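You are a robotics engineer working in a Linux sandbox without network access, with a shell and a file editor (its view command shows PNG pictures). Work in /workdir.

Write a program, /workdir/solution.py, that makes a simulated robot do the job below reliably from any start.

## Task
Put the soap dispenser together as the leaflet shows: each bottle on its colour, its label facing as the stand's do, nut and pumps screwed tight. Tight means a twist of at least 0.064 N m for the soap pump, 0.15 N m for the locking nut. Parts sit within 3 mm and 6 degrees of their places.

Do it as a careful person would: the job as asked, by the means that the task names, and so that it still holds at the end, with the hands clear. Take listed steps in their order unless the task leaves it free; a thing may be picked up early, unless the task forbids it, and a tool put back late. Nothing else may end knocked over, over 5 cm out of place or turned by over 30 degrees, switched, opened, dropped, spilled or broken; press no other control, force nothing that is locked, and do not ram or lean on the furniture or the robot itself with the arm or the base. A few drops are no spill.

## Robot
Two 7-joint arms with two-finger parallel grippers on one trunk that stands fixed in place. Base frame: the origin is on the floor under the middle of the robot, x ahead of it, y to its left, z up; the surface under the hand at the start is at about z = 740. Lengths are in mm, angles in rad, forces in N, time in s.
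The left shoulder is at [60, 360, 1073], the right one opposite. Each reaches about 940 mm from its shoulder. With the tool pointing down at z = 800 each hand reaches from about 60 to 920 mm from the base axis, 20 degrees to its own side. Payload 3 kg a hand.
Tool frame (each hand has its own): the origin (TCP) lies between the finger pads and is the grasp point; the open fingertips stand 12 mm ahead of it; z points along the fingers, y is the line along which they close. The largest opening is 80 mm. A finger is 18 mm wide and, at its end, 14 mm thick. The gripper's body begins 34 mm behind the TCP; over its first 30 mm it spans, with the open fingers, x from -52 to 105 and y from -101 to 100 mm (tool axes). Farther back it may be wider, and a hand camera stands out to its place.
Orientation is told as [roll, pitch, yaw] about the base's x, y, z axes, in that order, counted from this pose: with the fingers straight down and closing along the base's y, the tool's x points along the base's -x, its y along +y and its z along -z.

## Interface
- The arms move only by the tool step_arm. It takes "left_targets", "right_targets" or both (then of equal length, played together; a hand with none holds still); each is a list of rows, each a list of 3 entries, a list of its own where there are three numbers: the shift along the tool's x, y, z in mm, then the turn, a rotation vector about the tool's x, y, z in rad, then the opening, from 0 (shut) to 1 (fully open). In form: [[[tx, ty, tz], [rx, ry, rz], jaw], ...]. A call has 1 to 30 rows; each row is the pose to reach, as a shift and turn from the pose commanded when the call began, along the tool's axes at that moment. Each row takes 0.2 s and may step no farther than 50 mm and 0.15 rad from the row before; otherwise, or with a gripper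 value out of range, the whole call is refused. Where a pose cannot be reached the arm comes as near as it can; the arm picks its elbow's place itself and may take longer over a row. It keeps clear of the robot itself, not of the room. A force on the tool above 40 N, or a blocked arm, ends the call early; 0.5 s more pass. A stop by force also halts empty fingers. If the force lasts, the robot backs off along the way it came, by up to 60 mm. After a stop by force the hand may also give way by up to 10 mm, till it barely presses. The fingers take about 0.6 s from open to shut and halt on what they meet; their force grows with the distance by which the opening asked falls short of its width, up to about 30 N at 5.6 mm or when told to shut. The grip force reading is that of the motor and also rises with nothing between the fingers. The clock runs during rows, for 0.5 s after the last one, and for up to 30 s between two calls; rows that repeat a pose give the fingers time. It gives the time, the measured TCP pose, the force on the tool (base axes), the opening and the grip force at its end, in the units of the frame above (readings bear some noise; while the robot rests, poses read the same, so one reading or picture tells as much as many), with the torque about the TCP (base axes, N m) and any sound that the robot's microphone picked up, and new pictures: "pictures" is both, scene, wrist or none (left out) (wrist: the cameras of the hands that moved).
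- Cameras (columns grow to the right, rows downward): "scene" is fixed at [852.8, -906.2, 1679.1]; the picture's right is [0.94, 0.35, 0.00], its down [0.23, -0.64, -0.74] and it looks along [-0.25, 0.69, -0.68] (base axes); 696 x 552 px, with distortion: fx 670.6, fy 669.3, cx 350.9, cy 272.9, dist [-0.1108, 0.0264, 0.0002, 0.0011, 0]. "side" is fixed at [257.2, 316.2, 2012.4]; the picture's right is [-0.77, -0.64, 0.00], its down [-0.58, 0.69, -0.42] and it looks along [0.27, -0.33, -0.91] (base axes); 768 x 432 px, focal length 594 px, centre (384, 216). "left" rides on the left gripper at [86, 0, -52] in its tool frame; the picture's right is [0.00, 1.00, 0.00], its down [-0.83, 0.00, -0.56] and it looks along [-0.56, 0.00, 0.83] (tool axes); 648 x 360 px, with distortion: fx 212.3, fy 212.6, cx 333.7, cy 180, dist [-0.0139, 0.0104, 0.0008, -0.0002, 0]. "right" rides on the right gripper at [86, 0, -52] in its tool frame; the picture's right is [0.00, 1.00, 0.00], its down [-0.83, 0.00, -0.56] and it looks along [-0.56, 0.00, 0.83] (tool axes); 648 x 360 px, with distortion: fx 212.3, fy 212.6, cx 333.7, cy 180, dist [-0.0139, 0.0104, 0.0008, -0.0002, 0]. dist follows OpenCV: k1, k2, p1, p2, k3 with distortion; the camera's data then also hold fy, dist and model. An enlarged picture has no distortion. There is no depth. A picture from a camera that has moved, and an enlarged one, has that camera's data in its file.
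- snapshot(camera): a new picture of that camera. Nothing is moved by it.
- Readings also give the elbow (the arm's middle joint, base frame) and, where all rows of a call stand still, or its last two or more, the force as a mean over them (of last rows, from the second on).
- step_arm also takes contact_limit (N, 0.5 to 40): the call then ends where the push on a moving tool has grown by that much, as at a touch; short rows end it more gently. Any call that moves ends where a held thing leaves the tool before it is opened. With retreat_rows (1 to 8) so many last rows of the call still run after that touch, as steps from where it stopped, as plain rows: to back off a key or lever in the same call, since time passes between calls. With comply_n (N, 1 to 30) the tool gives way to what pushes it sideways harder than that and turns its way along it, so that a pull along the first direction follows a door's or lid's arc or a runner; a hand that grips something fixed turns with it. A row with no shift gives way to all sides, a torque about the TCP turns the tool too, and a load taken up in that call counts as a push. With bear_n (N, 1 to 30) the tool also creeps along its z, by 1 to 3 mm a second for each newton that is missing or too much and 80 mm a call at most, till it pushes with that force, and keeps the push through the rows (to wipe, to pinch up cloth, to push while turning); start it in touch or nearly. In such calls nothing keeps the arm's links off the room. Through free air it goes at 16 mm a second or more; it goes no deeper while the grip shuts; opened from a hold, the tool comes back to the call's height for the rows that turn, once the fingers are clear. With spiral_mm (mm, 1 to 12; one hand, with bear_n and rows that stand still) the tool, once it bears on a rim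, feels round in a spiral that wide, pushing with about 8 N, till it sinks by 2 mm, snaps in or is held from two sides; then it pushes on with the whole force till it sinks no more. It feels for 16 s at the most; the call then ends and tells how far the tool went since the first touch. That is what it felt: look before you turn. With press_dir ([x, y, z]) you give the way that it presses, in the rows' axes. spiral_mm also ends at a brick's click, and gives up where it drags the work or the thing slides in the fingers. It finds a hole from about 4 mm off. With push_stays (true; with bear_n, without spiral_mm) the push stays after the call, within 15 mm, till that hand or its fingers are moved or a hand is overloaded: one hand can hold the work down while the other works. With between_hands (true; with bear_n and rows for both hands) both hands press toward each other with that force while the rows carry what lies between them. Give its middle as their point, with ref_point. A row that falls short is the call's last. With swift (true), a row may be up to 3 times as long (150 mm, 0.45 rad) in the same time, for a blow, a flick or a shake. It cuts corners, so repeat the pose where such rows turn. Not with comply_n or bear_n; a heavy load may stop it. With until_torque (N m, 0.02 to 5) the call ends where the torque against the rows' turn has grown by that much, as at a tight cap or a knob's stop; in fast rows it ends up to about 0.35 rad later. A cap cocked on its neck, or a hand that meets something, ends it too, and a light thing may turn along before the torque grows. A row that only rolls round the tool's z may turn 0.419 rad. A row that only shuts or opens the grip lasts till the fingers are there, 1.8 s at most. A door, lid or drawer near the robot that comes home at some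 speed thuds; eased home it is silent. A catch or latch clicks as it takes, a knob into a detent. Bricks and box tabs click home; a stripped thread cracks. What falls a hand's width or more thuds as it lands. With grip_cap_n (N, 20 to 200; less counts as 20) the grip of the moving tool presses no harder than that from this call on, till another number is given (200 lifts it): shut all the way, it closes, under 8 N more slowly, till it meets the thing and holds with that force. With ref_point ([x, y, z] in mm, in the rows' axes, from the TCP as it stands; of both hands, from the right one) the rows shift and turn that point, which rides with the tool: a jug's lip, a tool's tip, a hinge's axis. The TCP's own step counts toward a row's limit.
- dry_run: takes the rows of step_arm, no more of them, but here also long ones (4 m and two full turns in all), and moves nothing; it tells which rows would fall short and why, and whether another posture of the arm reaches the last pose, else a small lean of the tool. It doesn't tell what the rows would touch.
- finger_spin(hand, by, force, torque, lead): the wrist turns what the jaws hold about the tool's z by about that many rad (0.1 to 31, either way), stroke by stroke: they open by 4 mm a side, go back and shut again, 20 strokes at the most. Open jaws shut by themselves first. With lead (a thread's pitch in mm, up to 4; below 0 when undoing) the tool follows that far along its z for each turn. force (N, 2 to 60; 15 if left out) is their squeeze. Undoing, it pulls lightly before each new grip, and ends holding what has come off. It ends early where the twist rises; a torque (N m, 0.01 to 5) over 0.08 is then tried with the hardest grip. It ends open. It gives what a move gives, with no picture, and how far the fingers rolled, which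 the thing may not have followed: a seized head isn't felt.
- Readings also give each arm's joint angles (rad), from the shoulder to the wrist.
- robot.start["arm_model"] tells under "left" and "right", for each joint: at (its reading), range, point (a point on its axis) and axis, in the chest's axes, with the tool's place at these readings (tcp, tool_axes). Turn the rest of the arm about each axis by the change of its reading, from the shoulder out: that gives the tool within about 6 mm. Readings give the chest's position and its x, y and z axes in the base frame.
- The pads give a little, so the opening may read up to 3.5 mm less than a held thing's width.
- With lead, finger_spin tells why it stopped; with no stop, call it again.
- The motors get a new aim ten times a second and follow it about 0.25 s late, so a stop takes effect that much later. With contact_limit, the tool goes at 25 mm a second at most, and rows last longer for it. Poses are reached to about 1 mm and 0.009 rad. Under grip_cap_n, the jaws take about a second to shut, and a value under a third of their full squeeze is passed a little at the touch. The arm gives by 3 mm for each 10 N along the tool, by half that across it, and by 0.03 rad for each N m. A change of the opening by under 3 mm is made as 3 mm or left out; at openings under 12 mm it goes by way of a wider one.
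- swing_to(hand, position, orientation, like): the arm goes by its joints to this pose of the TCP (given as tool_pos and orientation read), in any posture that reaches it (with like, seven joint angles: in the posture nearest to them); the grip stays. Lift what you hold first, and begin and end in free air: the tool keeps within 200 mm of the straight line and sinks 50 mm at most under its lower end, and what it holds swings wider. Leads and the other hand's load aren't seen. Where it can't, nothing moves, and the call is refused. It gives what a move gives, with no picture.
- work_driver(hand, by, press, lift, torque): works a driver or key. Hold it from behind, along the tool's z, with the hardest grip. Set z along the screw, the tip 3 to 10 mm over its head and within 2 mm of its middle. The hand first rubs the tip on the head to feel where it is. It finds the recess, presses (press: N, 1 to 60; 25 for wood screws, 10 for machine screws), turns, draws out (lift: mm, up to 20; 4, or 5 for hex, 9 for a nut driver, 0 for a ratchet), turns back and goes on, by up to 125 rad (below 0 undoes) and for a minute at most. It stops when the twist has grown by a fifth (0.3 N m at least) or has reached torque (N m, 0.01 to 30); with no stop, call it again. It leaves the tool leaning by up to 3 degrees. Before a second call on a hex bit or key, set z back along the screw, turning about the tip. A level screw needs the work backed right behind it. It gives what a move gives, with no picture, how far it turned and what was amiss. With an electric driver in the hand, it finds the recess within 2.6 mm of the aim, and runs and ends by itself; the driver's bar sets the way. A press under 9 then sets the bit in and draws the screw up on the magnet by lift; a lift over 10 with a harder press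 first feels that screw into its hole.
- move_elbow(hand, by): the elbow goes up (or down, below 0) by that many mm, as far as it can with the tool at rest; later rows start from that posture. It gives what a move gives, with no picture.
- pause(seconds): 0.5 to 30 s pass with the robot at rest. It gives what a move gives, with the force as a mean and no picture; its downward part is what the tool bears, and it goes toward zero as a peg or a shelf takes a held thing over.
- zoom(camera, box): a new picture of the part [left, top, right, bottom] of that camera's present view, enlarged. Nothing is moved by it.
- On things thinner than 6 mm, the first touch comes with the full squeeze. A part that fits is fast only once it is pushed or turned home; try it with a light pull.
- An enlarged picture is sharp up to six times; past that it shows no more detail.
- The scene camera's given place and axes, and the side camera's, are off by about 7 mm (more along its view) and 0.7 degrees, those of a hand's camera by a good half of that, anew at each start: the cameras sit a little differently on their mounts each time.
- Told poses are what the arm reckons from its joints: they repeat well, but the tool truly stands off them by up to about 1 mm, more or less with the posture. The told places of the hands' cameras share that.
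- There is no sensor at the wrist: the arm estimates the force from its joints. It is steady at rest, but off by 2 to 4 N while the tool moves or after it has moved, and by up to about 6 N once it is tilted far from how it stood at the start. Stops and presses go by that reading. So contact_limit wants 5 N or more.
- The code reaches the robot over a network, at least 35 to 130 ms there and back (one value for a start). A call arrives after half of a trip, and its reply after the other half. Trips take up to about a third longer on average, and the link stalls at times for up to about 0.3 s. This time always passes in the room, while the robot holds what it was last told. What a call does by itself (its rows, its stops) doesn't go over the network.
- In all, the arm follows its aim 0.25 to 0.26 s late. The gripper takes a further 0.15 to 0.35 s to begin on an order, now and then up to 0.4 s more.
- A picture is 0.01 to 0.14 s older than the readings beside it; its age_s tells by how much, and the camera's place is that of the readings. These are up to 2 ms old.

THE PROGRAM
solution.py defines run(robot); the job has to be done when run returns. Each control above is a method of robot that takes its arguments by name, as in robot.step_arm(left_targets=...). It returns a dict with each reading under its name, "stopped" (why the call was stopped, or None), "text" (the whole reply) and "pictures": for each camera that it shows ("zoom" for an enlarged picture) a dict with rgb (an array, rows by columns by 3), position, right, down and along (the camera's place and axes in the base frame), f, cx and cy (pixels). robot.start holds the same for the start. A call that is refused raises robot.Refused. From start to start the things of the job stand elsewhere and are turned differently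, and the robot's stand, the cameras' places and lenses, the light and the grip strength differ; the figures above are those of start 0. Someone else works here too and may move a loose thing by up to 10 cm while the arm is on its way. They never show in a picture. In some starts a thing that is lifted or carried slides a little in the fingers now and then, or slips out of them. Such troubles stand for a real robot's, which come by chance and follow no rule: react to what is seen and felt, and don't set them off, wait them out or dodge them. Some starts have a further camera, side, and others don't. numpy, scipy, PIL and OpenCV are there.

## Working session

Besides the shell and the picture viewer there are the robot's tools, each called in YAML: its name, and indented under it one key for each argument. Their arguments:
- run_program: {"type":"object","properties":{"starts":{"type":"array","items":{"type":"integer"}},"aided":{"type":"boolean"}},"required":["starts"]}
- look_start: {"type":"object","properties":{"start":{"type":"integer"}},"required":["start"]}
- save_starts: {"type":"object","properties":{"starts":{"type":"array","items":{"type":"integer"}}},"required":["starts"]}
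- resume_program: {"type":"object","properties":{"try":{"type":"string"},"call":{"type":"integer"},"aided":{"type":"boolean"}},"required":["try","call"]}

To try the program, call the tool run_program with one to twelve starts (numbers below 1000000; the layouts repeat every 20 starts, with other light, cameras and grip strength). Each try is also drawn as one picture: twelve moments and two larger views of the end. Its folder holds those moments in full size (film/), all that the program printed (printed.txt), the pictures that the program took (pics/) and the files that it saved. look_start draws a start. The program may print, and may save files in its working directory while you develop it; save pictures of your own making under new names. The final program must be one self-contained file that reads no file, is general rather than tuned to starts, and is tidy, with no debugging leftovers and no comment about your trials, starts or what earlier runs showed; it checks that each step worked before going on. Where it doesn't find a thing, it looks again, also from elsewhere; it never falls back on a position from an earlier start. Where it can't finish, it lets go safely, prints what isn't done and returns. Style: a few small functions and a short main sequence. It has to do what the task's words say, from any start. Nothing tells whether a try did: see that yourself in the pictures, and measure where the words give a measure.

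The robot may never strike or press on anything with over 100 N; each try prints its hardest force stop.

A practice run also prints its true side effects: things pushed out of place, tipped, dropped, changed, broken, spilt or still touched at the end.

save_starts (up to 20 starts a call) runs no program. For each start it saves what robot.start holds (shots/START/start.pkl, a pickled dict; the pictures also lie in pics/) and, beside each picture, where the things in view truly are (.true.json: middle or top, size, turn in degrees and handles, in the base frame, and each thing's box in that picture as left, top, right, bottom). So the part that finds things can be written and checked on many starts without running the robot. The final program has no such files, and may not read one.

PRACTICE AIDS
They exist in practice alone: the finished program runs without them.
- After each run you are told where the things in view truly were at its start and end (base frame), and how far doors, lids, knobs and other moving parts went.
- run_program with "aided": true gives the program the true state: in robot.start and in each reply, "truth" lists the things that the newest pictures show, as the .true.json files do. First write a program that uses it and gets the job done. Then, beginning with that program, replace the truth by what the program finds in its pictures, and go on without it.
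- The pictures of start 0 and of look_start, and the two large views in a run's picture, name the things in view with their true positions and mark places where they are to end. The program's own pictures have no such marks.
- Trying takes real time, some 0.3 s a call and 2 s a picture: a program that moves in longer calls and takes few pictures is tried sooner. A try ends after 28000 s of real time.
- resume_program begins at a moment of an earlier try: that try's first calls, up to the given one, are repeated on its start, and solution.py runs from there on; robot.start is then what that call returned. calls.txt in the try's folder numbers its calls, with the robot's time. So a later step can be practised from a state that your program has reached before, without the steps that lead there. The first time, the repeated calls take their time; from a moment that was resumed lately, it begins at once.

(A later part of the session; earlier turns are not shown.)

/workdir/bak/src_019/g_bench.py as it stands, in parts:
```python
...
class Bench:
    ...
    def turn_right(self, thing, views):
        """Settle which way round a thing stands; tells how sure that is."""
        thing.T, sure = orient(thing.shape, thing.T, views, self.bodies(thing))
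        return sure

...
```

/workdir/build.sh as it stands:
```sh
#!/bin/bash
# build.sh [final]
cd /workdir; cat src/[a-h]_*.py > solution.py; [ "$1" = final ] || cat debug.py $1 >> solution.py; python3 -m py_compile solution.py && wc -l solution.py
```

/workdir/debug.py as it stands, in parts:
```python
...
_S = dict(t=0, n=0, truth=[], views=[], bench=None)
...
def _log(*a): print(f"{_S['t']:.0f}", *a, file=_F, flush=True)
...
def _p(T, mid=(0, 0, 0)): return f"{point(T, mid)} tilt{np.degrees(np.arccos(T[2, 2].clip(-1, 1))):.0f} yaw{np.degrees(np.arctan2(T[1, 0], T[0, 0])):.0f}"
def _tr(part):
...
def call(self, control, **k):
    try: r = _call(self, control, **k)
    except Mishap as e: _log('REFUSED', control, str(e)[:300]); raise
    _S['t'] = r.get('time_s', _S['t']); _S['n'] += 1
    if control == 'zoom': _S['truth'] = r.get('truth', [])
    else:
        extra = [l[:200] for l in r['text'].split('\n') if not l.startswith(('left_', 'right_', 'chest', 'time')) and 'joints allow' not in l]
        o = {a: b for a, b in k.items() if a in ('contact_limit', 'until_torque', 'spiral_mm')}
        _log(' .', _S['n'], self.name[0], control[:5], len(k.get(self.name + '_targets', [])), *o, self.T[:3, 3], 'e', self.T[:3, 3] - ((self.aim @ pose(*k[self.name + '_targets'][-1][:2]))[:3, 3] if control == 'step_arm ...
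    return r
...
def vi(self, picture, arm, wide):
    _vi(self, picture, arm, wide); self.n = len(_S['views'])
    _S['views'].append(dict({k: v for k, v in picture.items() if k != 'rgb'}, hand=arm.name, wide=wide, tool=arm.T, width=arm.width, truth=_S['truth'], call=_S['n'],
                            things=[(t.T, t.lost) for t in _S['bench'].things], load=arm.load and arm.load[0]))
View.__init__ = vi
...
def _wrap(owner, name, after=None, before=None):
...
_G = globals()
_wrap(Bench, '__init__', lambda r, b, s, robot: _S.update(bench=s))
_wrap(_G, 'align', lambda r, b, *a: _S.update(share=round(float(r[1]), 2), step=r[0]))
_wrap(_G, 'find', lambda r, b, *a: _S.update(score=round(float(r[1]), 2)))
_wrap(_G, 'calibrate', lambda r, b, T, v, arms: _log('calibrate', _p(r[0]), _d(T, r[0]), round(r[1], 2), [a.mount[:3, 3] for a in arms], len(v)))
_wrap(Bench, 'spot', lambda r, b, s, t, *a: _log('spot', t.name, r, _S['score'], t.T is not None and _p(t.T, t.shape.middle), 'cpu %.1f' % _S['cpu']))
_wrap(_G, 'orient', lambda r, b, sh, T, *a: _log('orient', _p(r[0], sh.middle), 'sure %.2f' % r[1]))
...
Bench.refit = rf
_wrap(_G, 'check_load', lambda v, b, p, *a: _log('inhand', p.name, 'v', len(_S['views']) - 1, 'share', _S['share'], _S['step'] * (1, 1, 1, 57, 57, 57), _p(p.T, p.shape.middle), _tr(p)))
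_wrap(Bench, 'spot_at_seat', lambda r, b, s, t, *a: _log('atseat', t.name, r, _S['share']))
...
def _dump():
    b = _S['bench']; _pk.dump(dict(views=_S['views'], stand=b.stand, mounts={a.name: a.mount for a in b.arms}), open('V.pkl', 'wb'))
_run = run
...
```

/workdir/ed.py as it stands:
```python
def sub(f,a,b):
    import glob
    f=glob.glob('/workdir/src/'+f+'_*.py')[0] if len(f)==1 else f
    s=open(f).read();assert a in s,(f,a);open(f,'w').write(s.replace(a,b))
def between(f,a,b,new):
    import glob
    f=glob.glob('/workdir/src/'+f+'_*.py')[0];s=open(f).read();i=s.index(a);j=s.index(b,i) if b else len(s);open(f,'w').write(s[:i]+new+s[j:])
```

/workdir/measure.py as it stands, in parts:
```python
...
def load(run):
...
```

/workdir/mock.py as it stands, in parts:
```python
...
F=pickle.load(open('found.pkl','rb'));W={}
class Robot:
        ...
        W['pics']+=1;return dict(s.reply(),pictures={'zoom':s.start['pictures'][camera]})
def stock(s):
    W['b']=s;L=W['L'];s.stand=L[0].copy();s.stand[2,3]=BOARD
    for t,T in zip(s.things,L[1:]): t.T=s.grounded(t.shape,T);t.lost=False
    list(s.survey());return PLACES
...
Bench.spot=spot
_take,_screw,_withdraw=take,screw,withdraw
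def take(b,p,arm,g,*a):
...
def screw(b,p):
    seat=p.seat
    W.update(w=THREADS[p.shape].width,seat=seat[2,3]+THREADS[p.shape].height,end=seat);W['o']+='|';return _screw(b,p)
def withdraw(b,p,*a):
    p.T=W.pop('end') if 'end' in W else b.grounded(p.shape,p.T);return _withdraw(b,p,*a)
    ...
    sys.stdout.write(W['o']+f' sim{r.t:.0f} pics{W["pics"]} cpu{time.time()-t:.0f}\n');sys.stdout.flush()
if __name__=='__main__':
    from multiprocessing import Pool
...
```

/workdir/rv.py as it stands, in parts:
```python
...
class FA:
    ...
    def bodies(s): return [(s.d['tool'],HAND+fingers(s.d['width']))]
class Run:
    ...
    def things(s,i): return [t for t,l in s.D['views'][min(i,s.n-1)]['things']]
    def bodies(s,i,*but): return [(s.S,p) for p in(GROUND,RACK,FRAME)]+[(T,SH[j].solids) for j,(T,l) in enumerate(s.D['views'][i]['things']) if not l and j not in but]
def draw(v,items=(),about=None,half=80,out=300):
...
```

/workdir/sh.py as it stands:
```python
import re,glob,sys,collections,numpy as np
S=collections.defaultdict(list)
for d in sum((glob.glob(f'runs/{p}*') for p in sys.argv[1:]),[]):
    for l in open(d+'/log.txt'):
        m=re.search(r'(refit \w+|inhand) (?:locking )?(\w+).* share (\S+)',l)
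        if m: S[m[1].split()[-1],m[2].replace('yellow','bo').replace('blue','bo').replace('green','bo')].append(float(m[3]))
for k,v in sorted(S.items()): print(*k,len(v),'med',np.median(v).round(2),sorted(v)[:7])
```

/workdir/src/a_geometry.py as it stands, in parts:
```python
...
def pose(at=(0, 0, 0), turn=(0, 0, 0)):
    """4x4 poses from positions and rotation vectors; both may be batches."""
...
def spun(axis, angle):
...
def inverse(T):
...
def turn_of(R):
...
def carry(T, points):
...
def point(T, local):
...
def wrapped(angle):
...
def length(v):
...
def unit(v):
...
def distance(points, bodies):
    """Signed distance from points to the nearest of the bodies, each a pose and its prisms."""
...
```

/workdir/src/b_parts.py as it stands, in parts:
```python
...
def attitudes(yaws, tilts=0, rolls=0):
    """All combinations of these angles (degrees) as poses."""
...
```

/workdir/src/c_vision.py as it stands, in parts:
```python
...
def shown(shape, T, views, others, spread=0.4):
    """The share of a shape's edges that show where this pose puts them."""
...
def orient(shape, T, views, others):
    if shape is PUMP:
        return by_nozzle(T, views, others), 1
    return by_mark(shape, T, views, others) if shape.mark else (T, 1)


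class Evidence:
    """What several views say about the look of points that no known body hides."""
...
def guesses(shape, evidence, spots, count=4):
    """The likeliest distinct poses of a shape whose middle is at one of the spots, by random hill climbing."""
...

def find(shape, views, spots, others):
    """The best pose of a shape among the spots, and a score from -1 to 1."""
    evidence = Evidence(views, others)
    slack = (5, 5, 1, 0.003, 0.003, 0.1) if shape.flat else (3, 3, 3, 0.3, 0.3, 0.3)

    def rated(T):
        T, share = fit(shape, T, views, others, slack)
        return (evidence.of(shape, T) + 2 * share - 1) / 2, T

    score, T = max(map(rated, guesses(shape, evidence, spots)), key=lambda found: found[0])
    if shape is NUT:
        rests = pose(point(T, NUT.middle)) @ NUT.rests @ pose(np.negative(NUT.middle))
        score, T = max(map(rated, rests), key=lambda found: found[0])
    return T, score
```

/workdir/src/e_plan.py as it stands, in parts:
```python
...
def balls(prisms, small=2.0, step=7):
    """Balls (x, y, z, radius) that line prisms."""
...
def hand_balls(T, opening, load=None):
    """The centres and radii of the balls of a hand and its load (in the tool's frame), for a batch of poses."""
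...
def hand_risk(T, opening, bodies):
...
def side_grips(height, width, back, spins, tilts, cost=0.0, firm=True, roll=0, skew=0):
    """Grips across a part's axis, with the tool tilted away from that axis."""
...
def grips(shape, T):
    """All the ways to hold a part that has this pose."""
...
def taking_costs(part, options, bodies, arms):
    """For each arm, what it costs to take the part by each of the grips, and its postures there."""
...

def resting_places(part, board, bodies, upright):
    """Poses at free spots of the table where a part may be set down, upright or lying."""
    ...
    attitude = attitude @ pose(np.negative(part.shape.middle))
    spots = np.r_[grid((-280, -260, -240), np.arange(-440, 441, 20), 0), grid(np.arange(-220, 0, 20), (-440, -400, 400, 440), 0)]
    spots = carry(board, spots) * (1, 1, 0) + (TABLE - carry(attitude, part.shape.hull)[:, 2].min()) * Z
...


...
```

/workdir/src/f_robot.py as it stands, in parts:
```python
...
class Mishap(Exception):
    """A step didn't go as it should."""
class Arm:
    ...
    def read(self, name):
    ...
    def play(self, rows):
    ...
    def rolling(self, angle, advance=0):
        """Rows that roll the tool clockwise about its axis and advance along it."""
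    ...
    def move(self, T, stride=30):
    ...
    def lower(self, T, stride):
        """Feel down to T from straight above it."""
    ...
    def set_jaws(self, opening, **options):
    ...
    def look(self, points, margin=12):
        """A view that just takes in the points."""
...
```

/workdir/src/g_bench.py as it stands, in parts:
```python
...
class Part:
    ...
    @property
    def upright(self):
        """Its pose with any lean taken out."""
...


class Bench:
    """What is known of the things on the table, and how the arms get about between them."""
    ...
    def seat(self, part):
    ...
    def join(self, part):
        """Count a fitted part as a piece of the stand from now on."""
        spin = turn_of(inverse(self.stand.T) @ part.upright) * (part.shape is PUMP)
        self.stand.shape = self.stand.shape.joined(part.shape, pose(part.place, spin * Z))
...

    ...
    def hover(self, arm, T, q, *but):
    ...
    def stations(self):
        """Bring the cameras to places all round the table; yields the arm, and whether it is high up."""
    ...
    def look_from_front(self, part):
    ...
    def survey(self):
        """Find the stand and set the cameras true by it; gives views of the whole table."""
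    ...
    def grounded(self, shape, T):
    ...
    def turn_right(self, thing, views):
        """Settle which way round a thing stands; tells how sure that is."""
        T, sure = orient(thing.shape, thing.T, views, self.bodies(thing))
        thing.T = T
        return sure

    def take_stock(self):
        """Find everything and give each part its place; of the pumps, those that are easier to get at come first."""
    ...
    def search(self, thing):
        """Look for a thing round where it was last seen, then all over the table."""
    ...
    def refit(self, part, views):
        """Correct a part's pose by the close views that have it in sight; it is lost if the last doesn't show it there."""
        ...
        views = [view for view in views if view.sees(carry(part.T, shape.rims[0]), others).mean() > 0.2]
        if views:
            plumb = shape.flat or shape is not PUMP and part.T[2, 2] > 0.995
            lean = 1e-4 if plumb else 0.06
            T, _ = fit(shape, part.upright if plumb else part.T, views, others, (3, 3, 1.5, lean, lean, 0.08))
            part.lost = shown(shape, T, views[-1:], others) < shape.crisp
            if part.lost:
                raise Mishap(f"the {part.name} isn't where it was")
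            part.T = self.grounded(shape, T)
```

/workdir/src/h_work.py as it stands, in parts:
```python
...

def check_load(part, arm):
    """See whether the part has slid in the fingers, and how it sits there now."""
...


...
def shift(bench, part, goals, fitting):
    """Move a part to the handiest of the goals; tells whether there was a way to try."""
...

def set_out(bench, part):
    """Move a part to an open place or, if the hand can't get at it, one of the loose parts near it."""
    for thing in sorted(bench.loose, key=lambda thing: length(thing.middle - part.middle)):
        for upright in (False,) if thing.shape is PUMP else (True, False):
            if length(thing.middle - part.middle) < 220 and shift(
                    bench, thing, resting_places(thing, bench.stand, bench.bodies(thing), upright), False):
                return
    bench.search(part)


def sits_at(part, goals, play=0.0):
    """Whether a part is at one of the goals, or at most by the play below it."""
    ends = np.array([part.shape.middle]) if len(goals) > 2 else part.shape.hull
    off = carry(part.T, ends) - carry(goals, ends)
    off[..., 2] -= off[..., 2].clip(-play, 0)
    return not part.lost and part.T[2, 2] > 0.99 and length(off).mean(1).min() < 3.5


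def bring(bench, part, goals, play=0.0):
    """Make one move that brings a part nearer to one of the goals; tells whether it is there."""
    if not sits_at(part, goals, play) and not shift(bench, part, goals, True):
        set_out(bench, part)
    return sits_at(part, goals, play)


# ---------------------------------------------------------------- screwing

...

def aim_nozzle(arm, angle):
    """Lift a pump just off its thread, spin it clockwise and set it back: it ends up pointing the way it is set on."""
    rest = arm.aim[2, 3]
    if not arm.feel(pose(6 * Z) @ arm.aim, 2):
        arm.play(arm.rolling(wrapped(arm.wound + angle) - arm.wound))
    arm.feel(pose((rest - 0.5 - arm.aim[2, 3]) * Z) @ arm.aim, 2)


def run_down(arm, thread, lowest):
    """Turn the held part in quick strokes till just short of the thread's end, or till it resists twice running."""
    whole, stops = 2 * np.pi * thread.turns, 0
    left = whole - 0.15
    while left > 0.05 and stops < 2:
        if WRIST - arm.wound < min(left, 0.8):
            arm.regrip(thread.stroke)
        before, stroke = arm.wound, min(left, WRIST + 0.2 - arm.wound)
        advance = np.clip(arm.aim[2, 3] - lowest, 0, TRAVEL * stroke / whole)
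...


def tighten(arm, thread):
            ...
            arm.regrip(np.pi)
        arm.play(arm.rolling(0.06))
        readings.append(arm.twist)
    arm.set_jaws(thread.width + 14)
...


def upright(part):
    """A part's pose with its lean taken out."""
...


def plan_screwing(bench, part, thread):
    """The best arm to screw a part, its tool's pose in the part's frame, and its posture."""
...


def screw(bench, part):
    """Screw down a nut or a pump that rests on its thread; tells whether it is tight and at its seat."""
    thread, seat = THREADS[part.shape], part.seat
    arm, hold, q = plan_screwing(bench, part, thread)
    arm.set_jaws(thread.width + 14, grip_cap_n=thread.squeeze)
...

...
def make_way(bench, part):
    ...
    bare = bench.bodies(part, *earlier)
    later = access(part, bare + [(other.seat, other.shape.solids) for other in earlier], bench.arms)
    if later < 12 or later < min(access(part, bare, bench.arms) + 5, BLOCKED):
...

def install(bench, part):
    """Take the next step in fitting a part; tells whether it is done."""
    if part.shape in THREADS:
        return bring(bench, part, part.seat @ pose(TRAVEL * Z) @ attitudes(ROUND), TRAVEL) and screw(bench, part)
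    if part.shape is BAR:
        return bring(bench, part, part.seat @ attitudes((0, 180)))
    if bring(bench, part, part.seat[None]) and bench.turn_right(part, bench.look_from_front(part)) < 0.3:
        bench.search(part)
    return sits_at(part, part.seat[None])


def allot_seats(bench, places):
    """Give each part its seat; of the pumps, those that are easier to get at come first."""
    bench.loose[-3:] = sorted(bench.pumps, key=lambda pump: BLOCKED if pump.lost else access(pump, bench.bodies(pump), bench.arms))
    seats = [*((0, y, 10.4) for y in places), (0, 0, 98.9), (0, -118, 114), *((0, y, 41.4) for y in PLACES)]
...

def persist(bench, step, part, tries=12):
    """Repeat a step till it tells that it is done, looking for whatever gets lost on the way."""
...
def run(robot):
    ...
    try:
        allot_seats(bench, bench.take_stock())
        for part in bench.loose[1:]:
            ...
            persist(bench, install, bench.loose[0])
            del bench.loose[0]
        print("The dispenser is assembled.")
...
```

```bash
cd /workdir && python3 - <<'E'
from ed import *
between('g','''        if views:
            plumb =''',None,'''        if views:
            T, share = fit(shape, part.T, views, others, (3, 3, 1.5, 0.06, 0.06, 0.08))
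            if part.T[2, 2] > 0.99:
                plumb, plumb_share = fit(shape, part.upright, views, others, (3, 3, 0.2, 1e-4, 1e-4, 0.08))
                T = plumb if plumb_share > share - 0.08 else T
            part.lost = shown(shape, T, views[-1:], others) < shape.crisp
            if part.lost:
                raise Mishap(f"the {part.name} isn't where it was")
            part.T = self.grounded(shape, T)
''')
sub('g','''        T, sure = orient(thing.shape, thing.T, views, self.bodies(thing))
        thing.T = T
''','''        thing.T, sure = orient(thing.shape, thing.T, views, self.bodies(thing))
''')
between('c','def find(',None,'''def find(shape, views, spots, others, last):
    """The best pose of a shape among the spots or at its last pose, and a score from -1 to 1."""
    evidence = Evidence(views, others)
    slack = (5, 5, 1, 0.003, 0.003, 0.1) if shape.flat else (3, 3, 3, 0.3, 0.3, 0.3)

    def best(poses):
        fits = [fit(shape, T, views, others, slack) for T in poses if T is not None]
        return max(((T, (evidence.of(shape, T) + 2 * share - 1) / 2) for T, share in fits), key=lambda found: found[1])

    T, score = best([*guesses(shape, evidence, spots), last])
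    return best(pose(point(T, NUT.middle)) @ NUT.rests @ pose(np.negative(NUT.middle))) if shape is NUT else (T, score)
''')
between('h','def check_load','def withdraw','''def check_load(bench, part, arm):
    """See whether the part has slid in the fingers, and how it sits there now."""
    shape, tool, held, others = part.shape, arm.T, arm.load[0], bench.bodies(part)
    part.T = tool @ held
    views = [arm.look(part.hull)]
    step, _ = align(shape, views, lambda step, view: (tool @ pose(step[..., :3], step[..., 3:]) @ held, view.T),
                    (1.5, 0.5, 1.5, 0.01, 0.08, 0.01), (4, 3, 2, 2, 1.4, 1, 0.7, 0.5, 0.4), others)
    slid = pose(step[:3], step[3:]) @ held
    as_held, as_slid = (shown(shape, tool @ T, views, others) for T in (held, slid))
    if arm.width < 0.8 or max(as_held, as_slid) < 0.75 * shape.crisp:
        raise Mishap(f"the {part.name} has slipped")
    if as_slid > as_held + 0.1 and length(carry(tool @ slid, shape.hull) - part.hull).max() > 1.5:
        part.T, arm.load = tool @ slid, (slid, shape.solids)


def put(bench, part, arm, goal, q, fitting):
    """Set the held part down at the goal, let go and look at it. A goal on the stand goes with the stand."""
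    on_stand = inverse(bench.stand.T) @ goal

    def tool_at_goal():
        check_load(bench, part, arm)
        if fitting:
            bench.refit(bench.stand, [arm.look(bench.stand.hull)])
        return bench.stand.T @ on_stand @ inverse(arm.load[0])

    above = pose(105 * Z) if fitting and part.shape is PUMP else NEAR
    bench.hover(arm, above @ goal @ inverse(arm.load[0]), q, part)
    arm.move(above @ tool_at_goal(), 12)
    tool = tool_at_goal()
    arm.lower(pose((-2.5 if fitting else -7) * Z) @ tool, 3.5)
    if fitting and arm.T[2, 3] > tool[2, 3] + 3.2:
        tool = tool_at_goal()
        arm.step([(0 * Z, 0 * Z, 0)] * 3, bear_n=8, spiral_mm=4, press_dir=(-arm.T[2, :3]).tolist())
        if arm.T[2, 3] > tool[2, 3] + 3.2:
            bench.stand.lost = True
            raise Mishap(f"the {part.name} doesn't go in")
    part.T, arm.load = arm.T @ arm.load[0], None
    arm.set_jaws(arm.width + 9)
    withdraw(bench, part, arm)


''')
sub('h','resting_places(thing, bench.stand,','resting_places(thing, bench.board,')
between('h','def sits_at','# ---------------------------------------------------------------- screwing','''def sits_at(part, goals, play=0.0):
    """Whether a part is at one of the goals, or at most by the play below it. A thread leaves no doubt sideways."""
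    ends, leeway = (np.array([part.shape.middle]), (8, 8, 3.5)) if part.shape in THREADS else (part.shape.hull, 3.5)
    off = carry(part.T, ends) - carry(goals, ends)
    off[..., 2] -= off[..., 2].clip(-play, 0)
    return not part.lost and part.T[2, 2] > 0.99 and length(off / leeway).mean(1).min() < 1


def bring(bench, part, goals, play=0.0):
    """Make one move that brings a part nearer to one of the goals; tells whether it is there."""
    if not sits_at(part, bench.seat(part) @ goals, play) and not shift(bench, part, bench.seat(part) @ goals, True):
        set_out(bench, part)
    return sits_at(part, bench.seat(part) @ goals, play)


''')
between('h','def aim_nozzle','def run_down','''def aim_nozzle(arm, angle):
    """Ease a pump off its thread, spin it clockwise and set it back: it ends up pointing the way it is set on."""
    rest = arm.aim[2, 3]
    arm.play(arm.rolling(-0.1, -3) + arm.rolling(-0.4, -3))
    if arm.T[2, 3] > rest + 1.5:
        arm.play(arm.rolling(0, -4))
        arm.play(arm.rolling(wrapped(arm.wound + angle + 0.4) - arm.wound))
    arm.play(arm.rolling(0, arm.aim[2, 3] - rest))


def check_hold(arm, thread):
    if abs(arm.width - thread.width) > 3:
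        raise Mishap("the fingers have lost their hold")


''')
sub('h','''        before, stroke = arm.wound, min(left''','''        check_hold(arm, thread)
        before, stroke = arm.wound, min(left''')
sub('h','''        arm.play(arm.rolling(0.06))
''','''        check_hold(arm, thread)
        arm.play(arm.rolling(0.06))
''')
between('h','def upright(','def plan_screwing','')
sub('h','upright(part)','part.upright')
sub('h','''    thread, seat = THREADS[part.shape], part.seat
''','''    thread, seat = THREADS[part.shape], bench.seat(part)
''')
sub('h','[(other.seat, other.shape.solids)','[(bench.seat(other), other.shape.solids)')
between('h','def install(','def persist','''def install(bench, part):
    """Take the next step in fitting a part; tells whether it is done."""
    if part.shape in THREADS:
        return bring(bench, part, pose(TRAVEL * Z) @ attitudes(ROUND), TRAVEL) and screw(bench, part)
    if part.shape is BAR:
        return bring(bench, part, attitudes((0, 180)))
    if bring(bench, part, attitudes(0)):
        if bench.turn_right(part, bench.look_from_front(part)) > 0.3:
            return sits_at(part, bench.seat(part)[None])
        bench.search(part)
    return False


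''')
sub('h','allot_seats(bench, bench.take_stock())','bench.take_stock()')
sub('h','del bench.loose[0]','bench.join(bench.loose[0])')
sub('h','tries=12','tries=14')
# debug / tools
sub('debug.py',"lambda r, b, T, v, arms: _log(","lambda r, b, T, v, arms, *a: _log(")
sub('debug.py',"_wrap(Bench, 'spot',","_wrap(_G, 'zero_on_pads', lambda r, b, *a: _log('pads', np.round(_S['step'], 2).tolist(), _S['share']))\n_wrap(Bench, 'spot',")
sub('debug.py',"lambda v, b, p, *a: _log('inhand', p.name, 'v', len(_S['views']) - 1, 'share', _S['share'], _S['step'] * (1, 1, 1, 57, 57, 57), _p(p.T, p.shape.middle), _tr(p)))",
 "lambda v, b, s, p, a: _log('inhand', p.name, 'v', len(_S['views']) - 1, 'share', _S['hist'][-2][1], _S['share'], _S['hist'][-3][0] * (1, 1, 1, 57, 57, 57), 'kept' if b is a.load else 'UPDATED', _p(p.T, p.shape.middle), _tr(p)), lambda s, p, a: a.load)")
sub('debug.py',"step=r[0]))","step=r[0], hist=_S.get('hist', [])[-4:] + [(r[0], round(float(r[1]), 2))]))")
sub('debug.py',"'w', self.width, 'j7","'w', self.width, 'g%.0f' % self.read('finger_force'), 'j7")
sub('debug.py',"things=[(t.T, t.lost) for t in _S['bench'].things]","things=[(t.T, t.lost or t not in _S['bench'].things) for t in _S['all']], stand=(_S['bench'].stand.T, _S['bench'].stand.shape.solids, _S['bench'].stand.shape.edges)")
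sub('debug.py',"_S.update(bench=s)","_S.update(bench=s, all=s.things[1:])")
sub('debug.py',"stand=b.stand,","stand=b.board,")
sub('rv.py',"return [(s.S,p) for p in(GROUND,RACK,FRAME)]+","return [(s.S,GROUND),(s.S,RACK.solids)]+[s.D['views'][i].get('stand',(s.S,STAND.solids))[:2]]*('stand' not in but)+")
between('/workdir/mock.py'[:0]+'h','XXXX','YYYY','') if 0 else None
s=open('mock.py').read()
i=s.index('def stock');j=s.index('_take,_screw')
s=s[:i]+'''def survey(s):
    W['b']=s;L=W['L'];s.board=L[0].copy();s.board[2,3]=BOARD;s.stand.T=s.board;s.stand.lost=False
    for t,T in zip(s.things[1:],L[1:]): t.T=s.grounded(t.shape,T);t.lost=False
    list(s.stations());return []
Bench.survey=survey
Evidence.at=lambda s,c,p:-abs(p[:,1]-W['b'].board[1,3]-PLACES[list(HUES).index(c)])
def align(shape,views,placed,slack,*a): return np.zeros(len(slack)),.7
def fit(shape,T,*a): return T,.7
def orient(shape,T,*a): return T,1
def spot(s,t,*a): W['o']+=' SEARCH'*t.lost;t.lost=False;return True
Bench.spot=spot
'''+s[j:]
s=s.replace('seat=p.seat','seat=b.seat(p)')
open('mock.py','w').write(s)
E
./build.sh && timeout 550 python3 mock.py 0 1 2 7
```

```text
1537 solution.py
0 ye:l42/0 bl:l42/35 bl:l42/0 gr:l42/0 ba:r52/0 nu:r24/3| pu:r30/0| pu:r41/30 pu:r30/45| pu:r41/30 pu:r30/45|  sim638 pics101 cpu16
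1 gr:l42/6* ye:l42/0 bl:l42/35 bl:l42/0 gr:l42/45 gr:l42/0 ba:l52/0 nu:l24/2| pu:l30/25| pu:r30/25 pu:l30/25| pu:r41/15 pu:r30/15|  sim732 pics113 cpu20
7 ye:l42/0 bl:l42/0 gr:l42/0 ba:l52/0 nu:l24/5| pu:l30/20| pu:l5/3 pu:r30/45| pu:r41/30 pu:r30/15|  sim639 pics95 cpu13
2 nu:l24/20 pu:r45/1 ye:l42/0 bl:l42/25 bl:l42/0 gr:l42/0 ba:l52/0 nu:r24/0| pu:l30/45| pu:r13/0 pu:r30/45| pu:r30/15|  sim751 pics107 cpu18
```

```bash
cd /workdir && cat > stress.py <<'E'
import mock,sys
from mock import *
def one(k):
    rg=np.random.default_rng(k);L=F[k%20];W.update(o='',L=L,pics=0);r=Robot(k%20);b=Bench(r);b.take_stock()
    n={'n':4,'b':rg.integers(0,3),'p':rg.integers(5,8),'r':3}[sys.argv[1]]
    for p in b.loose[:n]: p.T=b.seat(p);b.join(p)
    p=b.loose[0];a,c=p.middle,b.seat(p)[:3,3]
    while 1:
        at=a+(c-a)*rg.random()+rg.normal(0,60,3)
        tilt={'n':rg.choice([0,90,180,180]),'b':rg.choice([0,90,90]),'p':rg.choice([90]),'r':0}[sys.argv[1]]
        T=pose(at)@attitudes(rg.uniform(0,360),tilt,rg.choice([0,90,180,270]) if sys.argv[1]!='p' else rg.uniform(-120,120))[0]@pose(np.negative(p.shape.middle))
        H=carry(T,p.shape.hull);on=distance(H*(1,1,0)+745*Z,[(b.board,GROUND[1:])])
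        if on.min()<1 and on.max()>0: continue
        T[2,3]+=(BOARD if on.max()<=0 else TABLE)-H[:,2].min()
        if distance(carry(T,balls(p.shape.solids)[:,:3]),b.bodies(p)[1:]).min()>4 and carry(T,p.shape.hull)[:,0].max()<b.leaflet.T[0,3] and distance(carry(T,p.shape.hull),b.bodies(p)[1:]).min()>1: break
    p.T=T;o=f'{k} t{tilt} {(p.middle-b.board[:3,3]).round().astype(int).tolist()} x{b.board[0,3]:.0f}';mock.screw=lambda *a:True
    try: persist(b,install,p,5);return None if len(W['o'])<45 else o+W['o']
    except Mishap: return o+W['o'].replace(' SEARCH','?')+' FAIL'
if __name__=='__main__':
    from multiprocessing import Pool
    K=range(int(sys.argv[2])) if len(sys.argv)==3 else map(int,sys.argv[3:])
    for o in Pool(2).map(one,K,1):
        if o: print(o)
E
time python3 stress.py n 50
```

```text
0 t180 [-164, -207, 10] x655 pu:r41/30 pu:r30/65??? MISHAP(at the locking nut: it takes too many mo) FAIL
1 t180 [-47, -176, 10] x655 pu:r41/15 pu:r30/25 pu:l30/0 pu:l30/0 pu:l30/0 MISHAP(at the locking nut: it takes too many mo) FAIL
2 t90 [55, -39, 12] x756 pu:r41/2*???? MISHAP(at the locking nut: it takes too many mo) FAIL
3 t90 [-101, -251, 12] x656 pu:r30/0 pu:l41/15 pu:r30/0 pu:r30/0 pu:r30/0 MISHAP(at the locking nut: it takes too many mo) FAIL
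4 t90 [-2, -267, 12] x655 pu:r41/30 pu:r41/1 pu:l30/25 pu:r30/0 pu:r30/0 MISHAP(at the locking nut: it takes too many mo) FAIL
6 t180 [-278, -118, -1] x655 pu:r30/1???? MISHAP(at the locking nut: it takes too many mo) FAIL
7 t90 [-8, -169, 12] x706 pu:r41/15 pu:r30/75 pu:l5/3?? MISHAP(at the locking nut: it takes too many mo) FAIL
9 t180 [-235, -155, -1] x655????? MISHAP(at the locking nut: it takes too many mo) FAIL
13 t90 [-66, -139, 12] x655 pu:r30/15 pu:r41/2??? MISHAP(at the locking nut: it takes too many mo) FAIL
15 t180 [-121, -204, 10] x655 pu:r41/15 pu:l30/0 pu:l30/0 pu:l30/0 pu:l30/0 MISHAP(at the locking nut: it takes too many mo) FAIL
16 t90 [106, -57, 12] x755????? MISHAP(at the locking nut: it takes too many mo) FAIL
17 t180 [-60, -102, 10] x655 pu:l30/14 pu:r13/13* pu:r41/30?? MISHAP(at the locking nut: it takes too many mo) FAIL
18 t180 [-16, -182, 10] x655 pu:r13/14* pu:r48/15??? MISHAP(at the locking nut: it takes too many mo) FAIL
19 t180 [-138, 37, 10] x706 pu:l41/6* pu:r30/0??? MISHAP(at the locking nut: it takes too many mo) FAIL
20 t90 [-20, -160, 12] x655 pu:r30/62 SWING(r0,d82,s71) pu:r41/30 pu:r41/30?? MISHAP(at the locking nut: it takes too many mo) FAIL
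22 t180 [91, -115, 10] x756 pu:r41/2* pu:r13/0??? MISHAP(at the locking nut: it takes too many mo) FAIL
23 t180 [-63, -304, -1] x656 pu:r48/0 pu:l41/15??? MISHAP(at the locking nut: it takes too many mo) FAIL
25 t180 [-227, -334, -1] x655 pu:r30/15 pu:r41/15 pu:r30/0 pu:r30/0 pu:r30/0 MISHAP(at the locking nut: it takes too many mo) FAIL
27 t180 [-70, -103, 10] x706 pu:l5/3 pu:r30/75 pu:r41/15 pu:l30/0? MISHAP(at the locking nut: it takes too many mo) FAIL
28 t180 [2, -164, 10] x656 pu:r41/30 pu:r48/30??? MISHAP(at the locking nut: it takes too many mo) FAIL
29 t180 [-104, -181, 10] x655 pu:r30/15 pu:r30/0 pu:r30/0?? MISHAP(at the locking nut: it takes too many mo) FAIL
31 t180 [46, -308, -1] x656 pu:r30/7*???? MISHAP(at the locking nut: it takes too many mo) FAIL
32 t180 [-64, -180, 10] x705 pu:r41/30 pu:r45/10* pu:r30/35 pu:l30/0 pu:l30/0 MISHAP(at the locking nut: it takes too many mo) FAIL
33 t180 [-141, -179, 10] x655 pu:r30/15 pu:r41/2??? MISHAP(at the locking nut: it takes too many mo) FAIL
34 t180 [-120, -68, 10] x656????? MISHAP(at the locking nut: it takes too many mo) FAIL
35 t180 [-35, -161, 10] x655 pu:r41/15 pu:r30/0 pu:r30/33 pu:l30/0 pu:l30/0 MISHAP(at the locking nut: it takes too many mo) FAIL
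36 t180 [68, -76, 10] x755????? MISHAP(at the locking nut: it takes too many mo) FAIL
37 t180 [-139, -54, 10] x655 pu:l30/14???? MISHAP(at the locking nut: it takes too many mo) FAIL
42 t180 [86, 1, 10] x756 pu:r41/2*???? MISHAP(at the locking nut: it takes too many mo) FAIL
43 t180 [-193, -297, -1] x656 pu:r30/0 pu:l41/15 pu:r30/0 pu:r30/0 pu:r30/0 MISHAP(at the locking nut: it takes too many mo) FAIL
44 t180 [90, -135, 10] x655 pu:r41/1 pu:r41/30??? MISHAP(at the locking nut: it takes too many mo) FAIL
45 t90 [-84, -105, 12] x655 pu:l30/15 pu:r41/15 pu:l30/0 pu:l30/0 pu:l30/0 MISHAP(at the locking nut: it takes too many mo) FAIL
46 t180 [-61, -93, 10] x655 pu:r30/16 pu:l30/55 pu:l30/1 pu:l30/0? MISHAP(at the locking nut: it takes too many mo) FAIL
47 t180 [-105, -21, 10] x706 pu:l5/3 pu:l30/0??? MISHAP(at the locking nut: it takes too many mo) FAIL
48 t180 [65, -84, 10] x656 pu:r48/30???? MISHAP(at the locking nut: it takes too many mo) FAIL
49 t180 [-63, -253, 10] x655 pu:r30/15 pu:r30/0 pu:r30/0 pu:r30/0 pu:r30/0 MISHAP(at the locking nut: it takes too many mo) FAIL
real	5m24.010s
user	10m25.247s
sys	0m3.094s
```

```bash
cd /workdir && cat > t22.py <<'E'
from mock import *
W.update(o='',L=F[9],pics=0);b=Bench(Robot(9));b.take_stock();p=b.nut
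p.T=pose((450,-200,757))@attitudes(0,180)[0];B=b.bodies(p)
G=resting_places(p,b.board,B,False);print(len(G),G[0])
O=[g for g in grips(NUT,p.T) if (G[:,2,:3]@g.T[:3,2]).min()<-.25]
c,_=taking_costs(p,O,B,b.arms);c=c.min(0)
for i in np.argsort(c)[:200:12]:
    g=O[i];print(round(c[i],1),np.degrees(np.arccos(-(p.T@g.T)[2,2])).round(),np.degrees(np.arccos(-(G[0]@g.T)[2,2])).round(),hand_risk(G@g.T,33,B).min().round(1),end=' | ')
E
python3 t22.py
```

```text
48 [[  -0.     0.     1.   387.4]
 [   0.     1.     0.  -200. ]
 [  -1.     0.    -0.   752.2]
 [   0.     0.     0.     1. ]]
221.7 45.0 69.0 1431.6 | inf 145.0 56.0 999.7 | inf 135.0 52.0 599.1 | inf 115.0 50.0 843.7 | inf 90.0 60.0 1184.9 | inf 90.0 60.0 1184.9 | inf 65.0 50.0 843.7 | inf 55.0 45.0 442.8 | inf 55.0 38.0 223.5 | inf 160.0 71.0 525.1 | inf 145.0 60.0 704.8 | inf 125.0 55.0 934.1 | inf 115.0 63.0 1295.2 | inf 105.0 61.0 1241.8 | inf 75.0 47.0 768.2 | inf 65.0 38.0 332.1 | inf 55.0 38.0 195.9 | 
```

```bash
cd /workdir && python3 - <<'E'
from ed import *
between('e','''    if shape is NUT:
        return (side''','    if shape is PUMP:','''    if shape is NUT:
        steep = np.r_[0, slant[abs(slant) < 60]]
        if abs(up[2]) < 0.5:
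            return side_grips(7.5, 24, 7.5, level, slant, 2) + [
                grip for width, roll in ((28, 0), (24, 90)) for skew in (0, -30, 30) for grip in
                side_grips(7.5, width, 7.5, level, (-120, -90, -60, 60, 90, 120), 4 + abs(skew) / 8, False, roll, skew)]
        return (side_grips(7.5, 24, 7.5, level, 0) + side_grips(7.5, 24, 7.5, level, slant, 2)
                + side_grips(12, 24, 7.5, level, steep, 3) + side_grips(3, 24, 7.5, level, steep + 180, 3))
''')
between('e','def resting_places','    spots = np.r_','''def resting_places(part, board, bodies, tilt):
    """Poses at free spots of the table where a part may be set down with its axis at that angle from the vertical."""
    axis = part.T[:3, 2]
    tipping = spun(unit(np.cross(Z, axis + 1e-3 * X)), tilt - np.arccos(axis[2].clip(-1, 1)))
    attitude = tipping @ pose(turn=turn_of(part.T)) @ pose(np.negative(part.shape.middle))
''')
between('h','def set_out','def sits_at','''def set_out(bench, part):
    """Move a part to an open place or, if the hand can't get at it, one of the loose parts near it."""
    for thing in sorted(bench.loose, key=lambda thing: length(thing.middle - part.middle)):
        for tilt in np.radians({PUMP: [90], BAR: [0], NUT: [0, 90, 180]}.get(thing.shape, [0, 90])):
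            if length(thing.middle - part.middle) < 220 and shift(
                    bench, thing, resting_places(thing, bench.board, bench.bodies(thing), tilt), False):
                return
    bench.search(part)


''')
sub('h','''    """See whether the part has slid in the fingers, and how it sits there now."""''','''    """See whether the part has slid in the fingers, and how it sits there now; tells whether that is clear."""''')
sub('h','''    if arm.width < 0.8 or max(as_held, as_slid) < 0.75 * shape.crisp:
        raise Mishap(f"the {part.name} has slipped")
''','')
sub('h','''        part.T, arm.load = tool @ slid, (slid, shape.solids)
''','''        part.T, arm.load = tool @ slid, (slid, shape.solids)
    return max(as_held, as_slid) > 0.75 * shape.crisp
''')
sub('h','''    if as_slid > as_held + 0.1 and''','''    if as_slid > max(as_held + 0.1, 0.75 * shape.crisp) and''')
sub('h','''        check_load(bench, part, arm)
        if fitting:''','''        if not check_load(bench, part, arm) and fitting or arm.width < 0.8:
            raise Mishap(f"the {part.name} has slipped")
        if fitting:''')
sub('stress.py',"o+W['o'].replace(' SEARCH','?')+' FAIL'","o+W['o'].replace(' SEARCH','?').split(' MISHAP')[0][:60]+' FAIL'")
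sub('stress.py',"persist(b,install,p,5)","persist(b,install,p,4)")
E
time python3 stress.py n 50
```

```text
0 t180 [-164, -207, 10] x655 nu:l24/8 nu:l24/0 nu:l24/0 nu:l24/0 FAIL
1 t180 [-47, -176, 10] x655 nu:r24/8 nu:r24/0 nu:r24/0 nu:r24/0 FAIL
2 t90 [55, -39, 12] x756 pu:r41/2*??? FAIL
6 t180 [-278, -118, -1] x655 nu:l24/0 nu:l24/0 nu:l24/0 nu:l24/0 FAIL
7 t90 [-8, -169, 12] x706 pu:r41/15 pu:r30/75 pu:l5/3? FAIL
9 t180 [-235, -155, -1] x655 nu:l24/0 nu:l24/0 nu:l24/0 nu:l24/0 FAIL
13 t90 [-66, -139, 12] x655 pu:r30/15 pu:r41/2?? FAIL
15 t180 [-121, -204, 10] x655 nu:l24/20 nu:l24/0 nu:l24/0 nu:l24/0 FAIL
16 t90 [106, -57, 12] x755???? FAIL
17 t180 [-60, -102, 10] x655 nu:r24/45 nu:r24/0 nu:r24/0 nu:r24/0 FAIL
18 t180 [-16, -182, 10] x655 pu:r13/14* pu:r48/15?? FAIL
19 t180 [-138, 37, 10] x706 nu:r24/0 nu:r24/0 nu:r24/0 nu:r24/0 FAIL
20 t90 [-20, -160, 12] x655 pu:r30/62 SWING(r0,d82,s71) nu:r24/12* nu:l24/45
22 t180 [91, -115, 10] x756 pu:r41/2* pu:r13/0?? FAIL
23 t180 [-63, -304, -1] x656 nu:r24/3* nu:r24/0 nu:r24/0 nu:r24/0 FAIL
25 t180 [-227, -334, -1] x655 nu:r24/20 nu:r24/0 nu:r24/0 nu:r24/0 FAIL
27 t180 [-70, -103, 10] x706 nu:r24/45 nu:r24/8 nu:r24/0 nu:r24/0 FAIL
28 t180 [2, -164, 10] x656 pu:r41/30 pu:r48/30?? FAIL
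29 t180 [-104, -181, 10] x655 nu:r24/20 nu:r24/0 nu:r24/0 nu:r24/0 FAIL
31 t180 [46, -308, -1] x656 nu:r24/0 nu:r24/0 nu:r24/0 nu:r24/0 FAIL
32 t180 [-64, -180, 10] x705 nu:r24/7* nu:r24/0 nu:r24/0 nu:r24/0 FAIL
33 t180 [-141, -179, 10] x655 nu:l24/8 nu:l24/0 nu:l24/0 nu:l24/0 FAIL
34 t180 [-120, -68, 10] x656 nu:r24/0 nu:r24/0 nu:r24/0 nu:r24/0 FAIL
35 t180 [-35, -161, 10] x655 nu:r24/3* nu:l24/0 nu:l24/0 nu:l24/0 FAIL
36 t180 [68, -76, 10] x755???? FAIL
37 t180 [-139, -54, 10] x655 nu:r24/0 nu:r24/0 nu:r24/0 nu:r24/0 FAIL
42 t180 [86, 1, 10] x756 pu:r41/2*??? FAIL
43 t180 [-193, -297, -1] x656 nu:r24/8 nu:r24/0 nu:r24/0 nu:r24/0 FAIL
44 t180 [90, -135, 10] x655 nu:r24/9* nu:r24/0 nu:r24/0 nu:r24/0 FAIL
46 t180 [-61, -93, 10] x655 nu:r24/45 nu:r24/0 nu:r24/0 nu:r24/0 FAIL
47 t180 [-105, -21, 10] x706 nu:l24/0 nu:l24/0 nu:l24/0 nu:l24/0 FAIL
48 t180 [65, -84, 10] x656 nu:r24/20 nu:r24/0 nu:r24/0 nu:r24/0 FAIL
49 t180 [-63, -253, 10] x655 nu:r24/20 nu:r24/0 nu:r24/0 nu:r24/0 FAIL
real	3m52.914s
user	7m35.429s
sys	0m4.191s
```

```bash
cd /workdir && sed -i 's/B,False)/B,np.pi\/2)/; s/\[:200:12\]/[:400:19]/; s/print(len(G),G\[0\])/pass/' t22.py && cat >> t22.py <<'E'
for s in (135,225):
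  for g in side_grips(3,24,7.5,0,s):
    C,r=hand_balls((p.T@g.T)[None],np.array([33]));d=distance(C[0],[p.body])-r;e=distance(C[0],B[:1])-r
    print('\n',s,d.min(),HAND_BALLS[d.argmin()],e.min(),HAND_BALLS[e.argmin()])
E
python3 t22.py
```

```text
5.7 20.0 71.0 1506.3 | 221.7 45.0 69.0 1431.6 | inf 35.0 56.0 217.8 | inf 105.0 21.0 156.9 | inf 125.0 35.0 185.3 | inf 160.0 71.0 525.1 | inf 135.0 52.0 568.3 | inf 145.0 56.0 217.8 | inf 105.0 61.0 1241.8 | inf 115.0 50.0 843.7 | inf 75.0 47.0 768.2 | inf 145.0 60.0 704.8 | inf 145.0 66.0 1148.0 | inf 145.0 73.0 1510.4 | inf 135.0 45.0 1.4 | inf 125.0 38.0 223.5 | inf 65.0 50.0 843.7 | 
 135 4.474133491516113 [ 0. -1. 11.  1.] -21.88067054748535 [105.  -9. -51.   3.]

 225 4.474133491516113 [ 0. -1. 11.  1.] 4.868064880371094 [ -8. -13.  11.   1.]
```

```bash
cd /workdir && python3 - <<'E'
from ed import *
sub('h','NUT: [0, 90, 180]','NUT: [0, 105, 180]')
E
python3 stress.py n 0 0 1 6 9 15 17 19 23; ./build.sh
```

```text
0 t180 [-164, -207, 10] x655 nu:l24/8 nu:l24/0 nu:l24/0 nu:l24/0 FAIL
1 t180 [-47, -176, 10] x655 nu:r24/8 nu:r24/0 nu:r24/0 nu:r24/0 FAIL
6 t180 [-278, -118, -1] x655 nu:l24/0 nu:l24/0 nu:l24/0 nu:l24/0 FAIL
9 t180 [-235, -155, -1] x655 nu:l24/0 nu:l24/0 nu:l24/0 nu:l24/0 FAIL
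15 t180 [-121, -204, 10] x655 nu:l24/20 nu:l24/0 nu:l24/0 nu:l24/0 FAIL
17 t180 [-60, -102, 10] x655 nu:r24/45 nu:r24/0 nu:r24/0 nu:r24/0 FAIL
19 t180 [-138, 37, 10] x706 nu:r24/0 nu:r24/0 nu:r24/0 nu:r24/0 FAIL
23 t180 [-63, -304, -1] x656 nu:r24/3* nu:r24/0 nu:r24/0 nu:r24/0 FAIL
1540 solution.py
```

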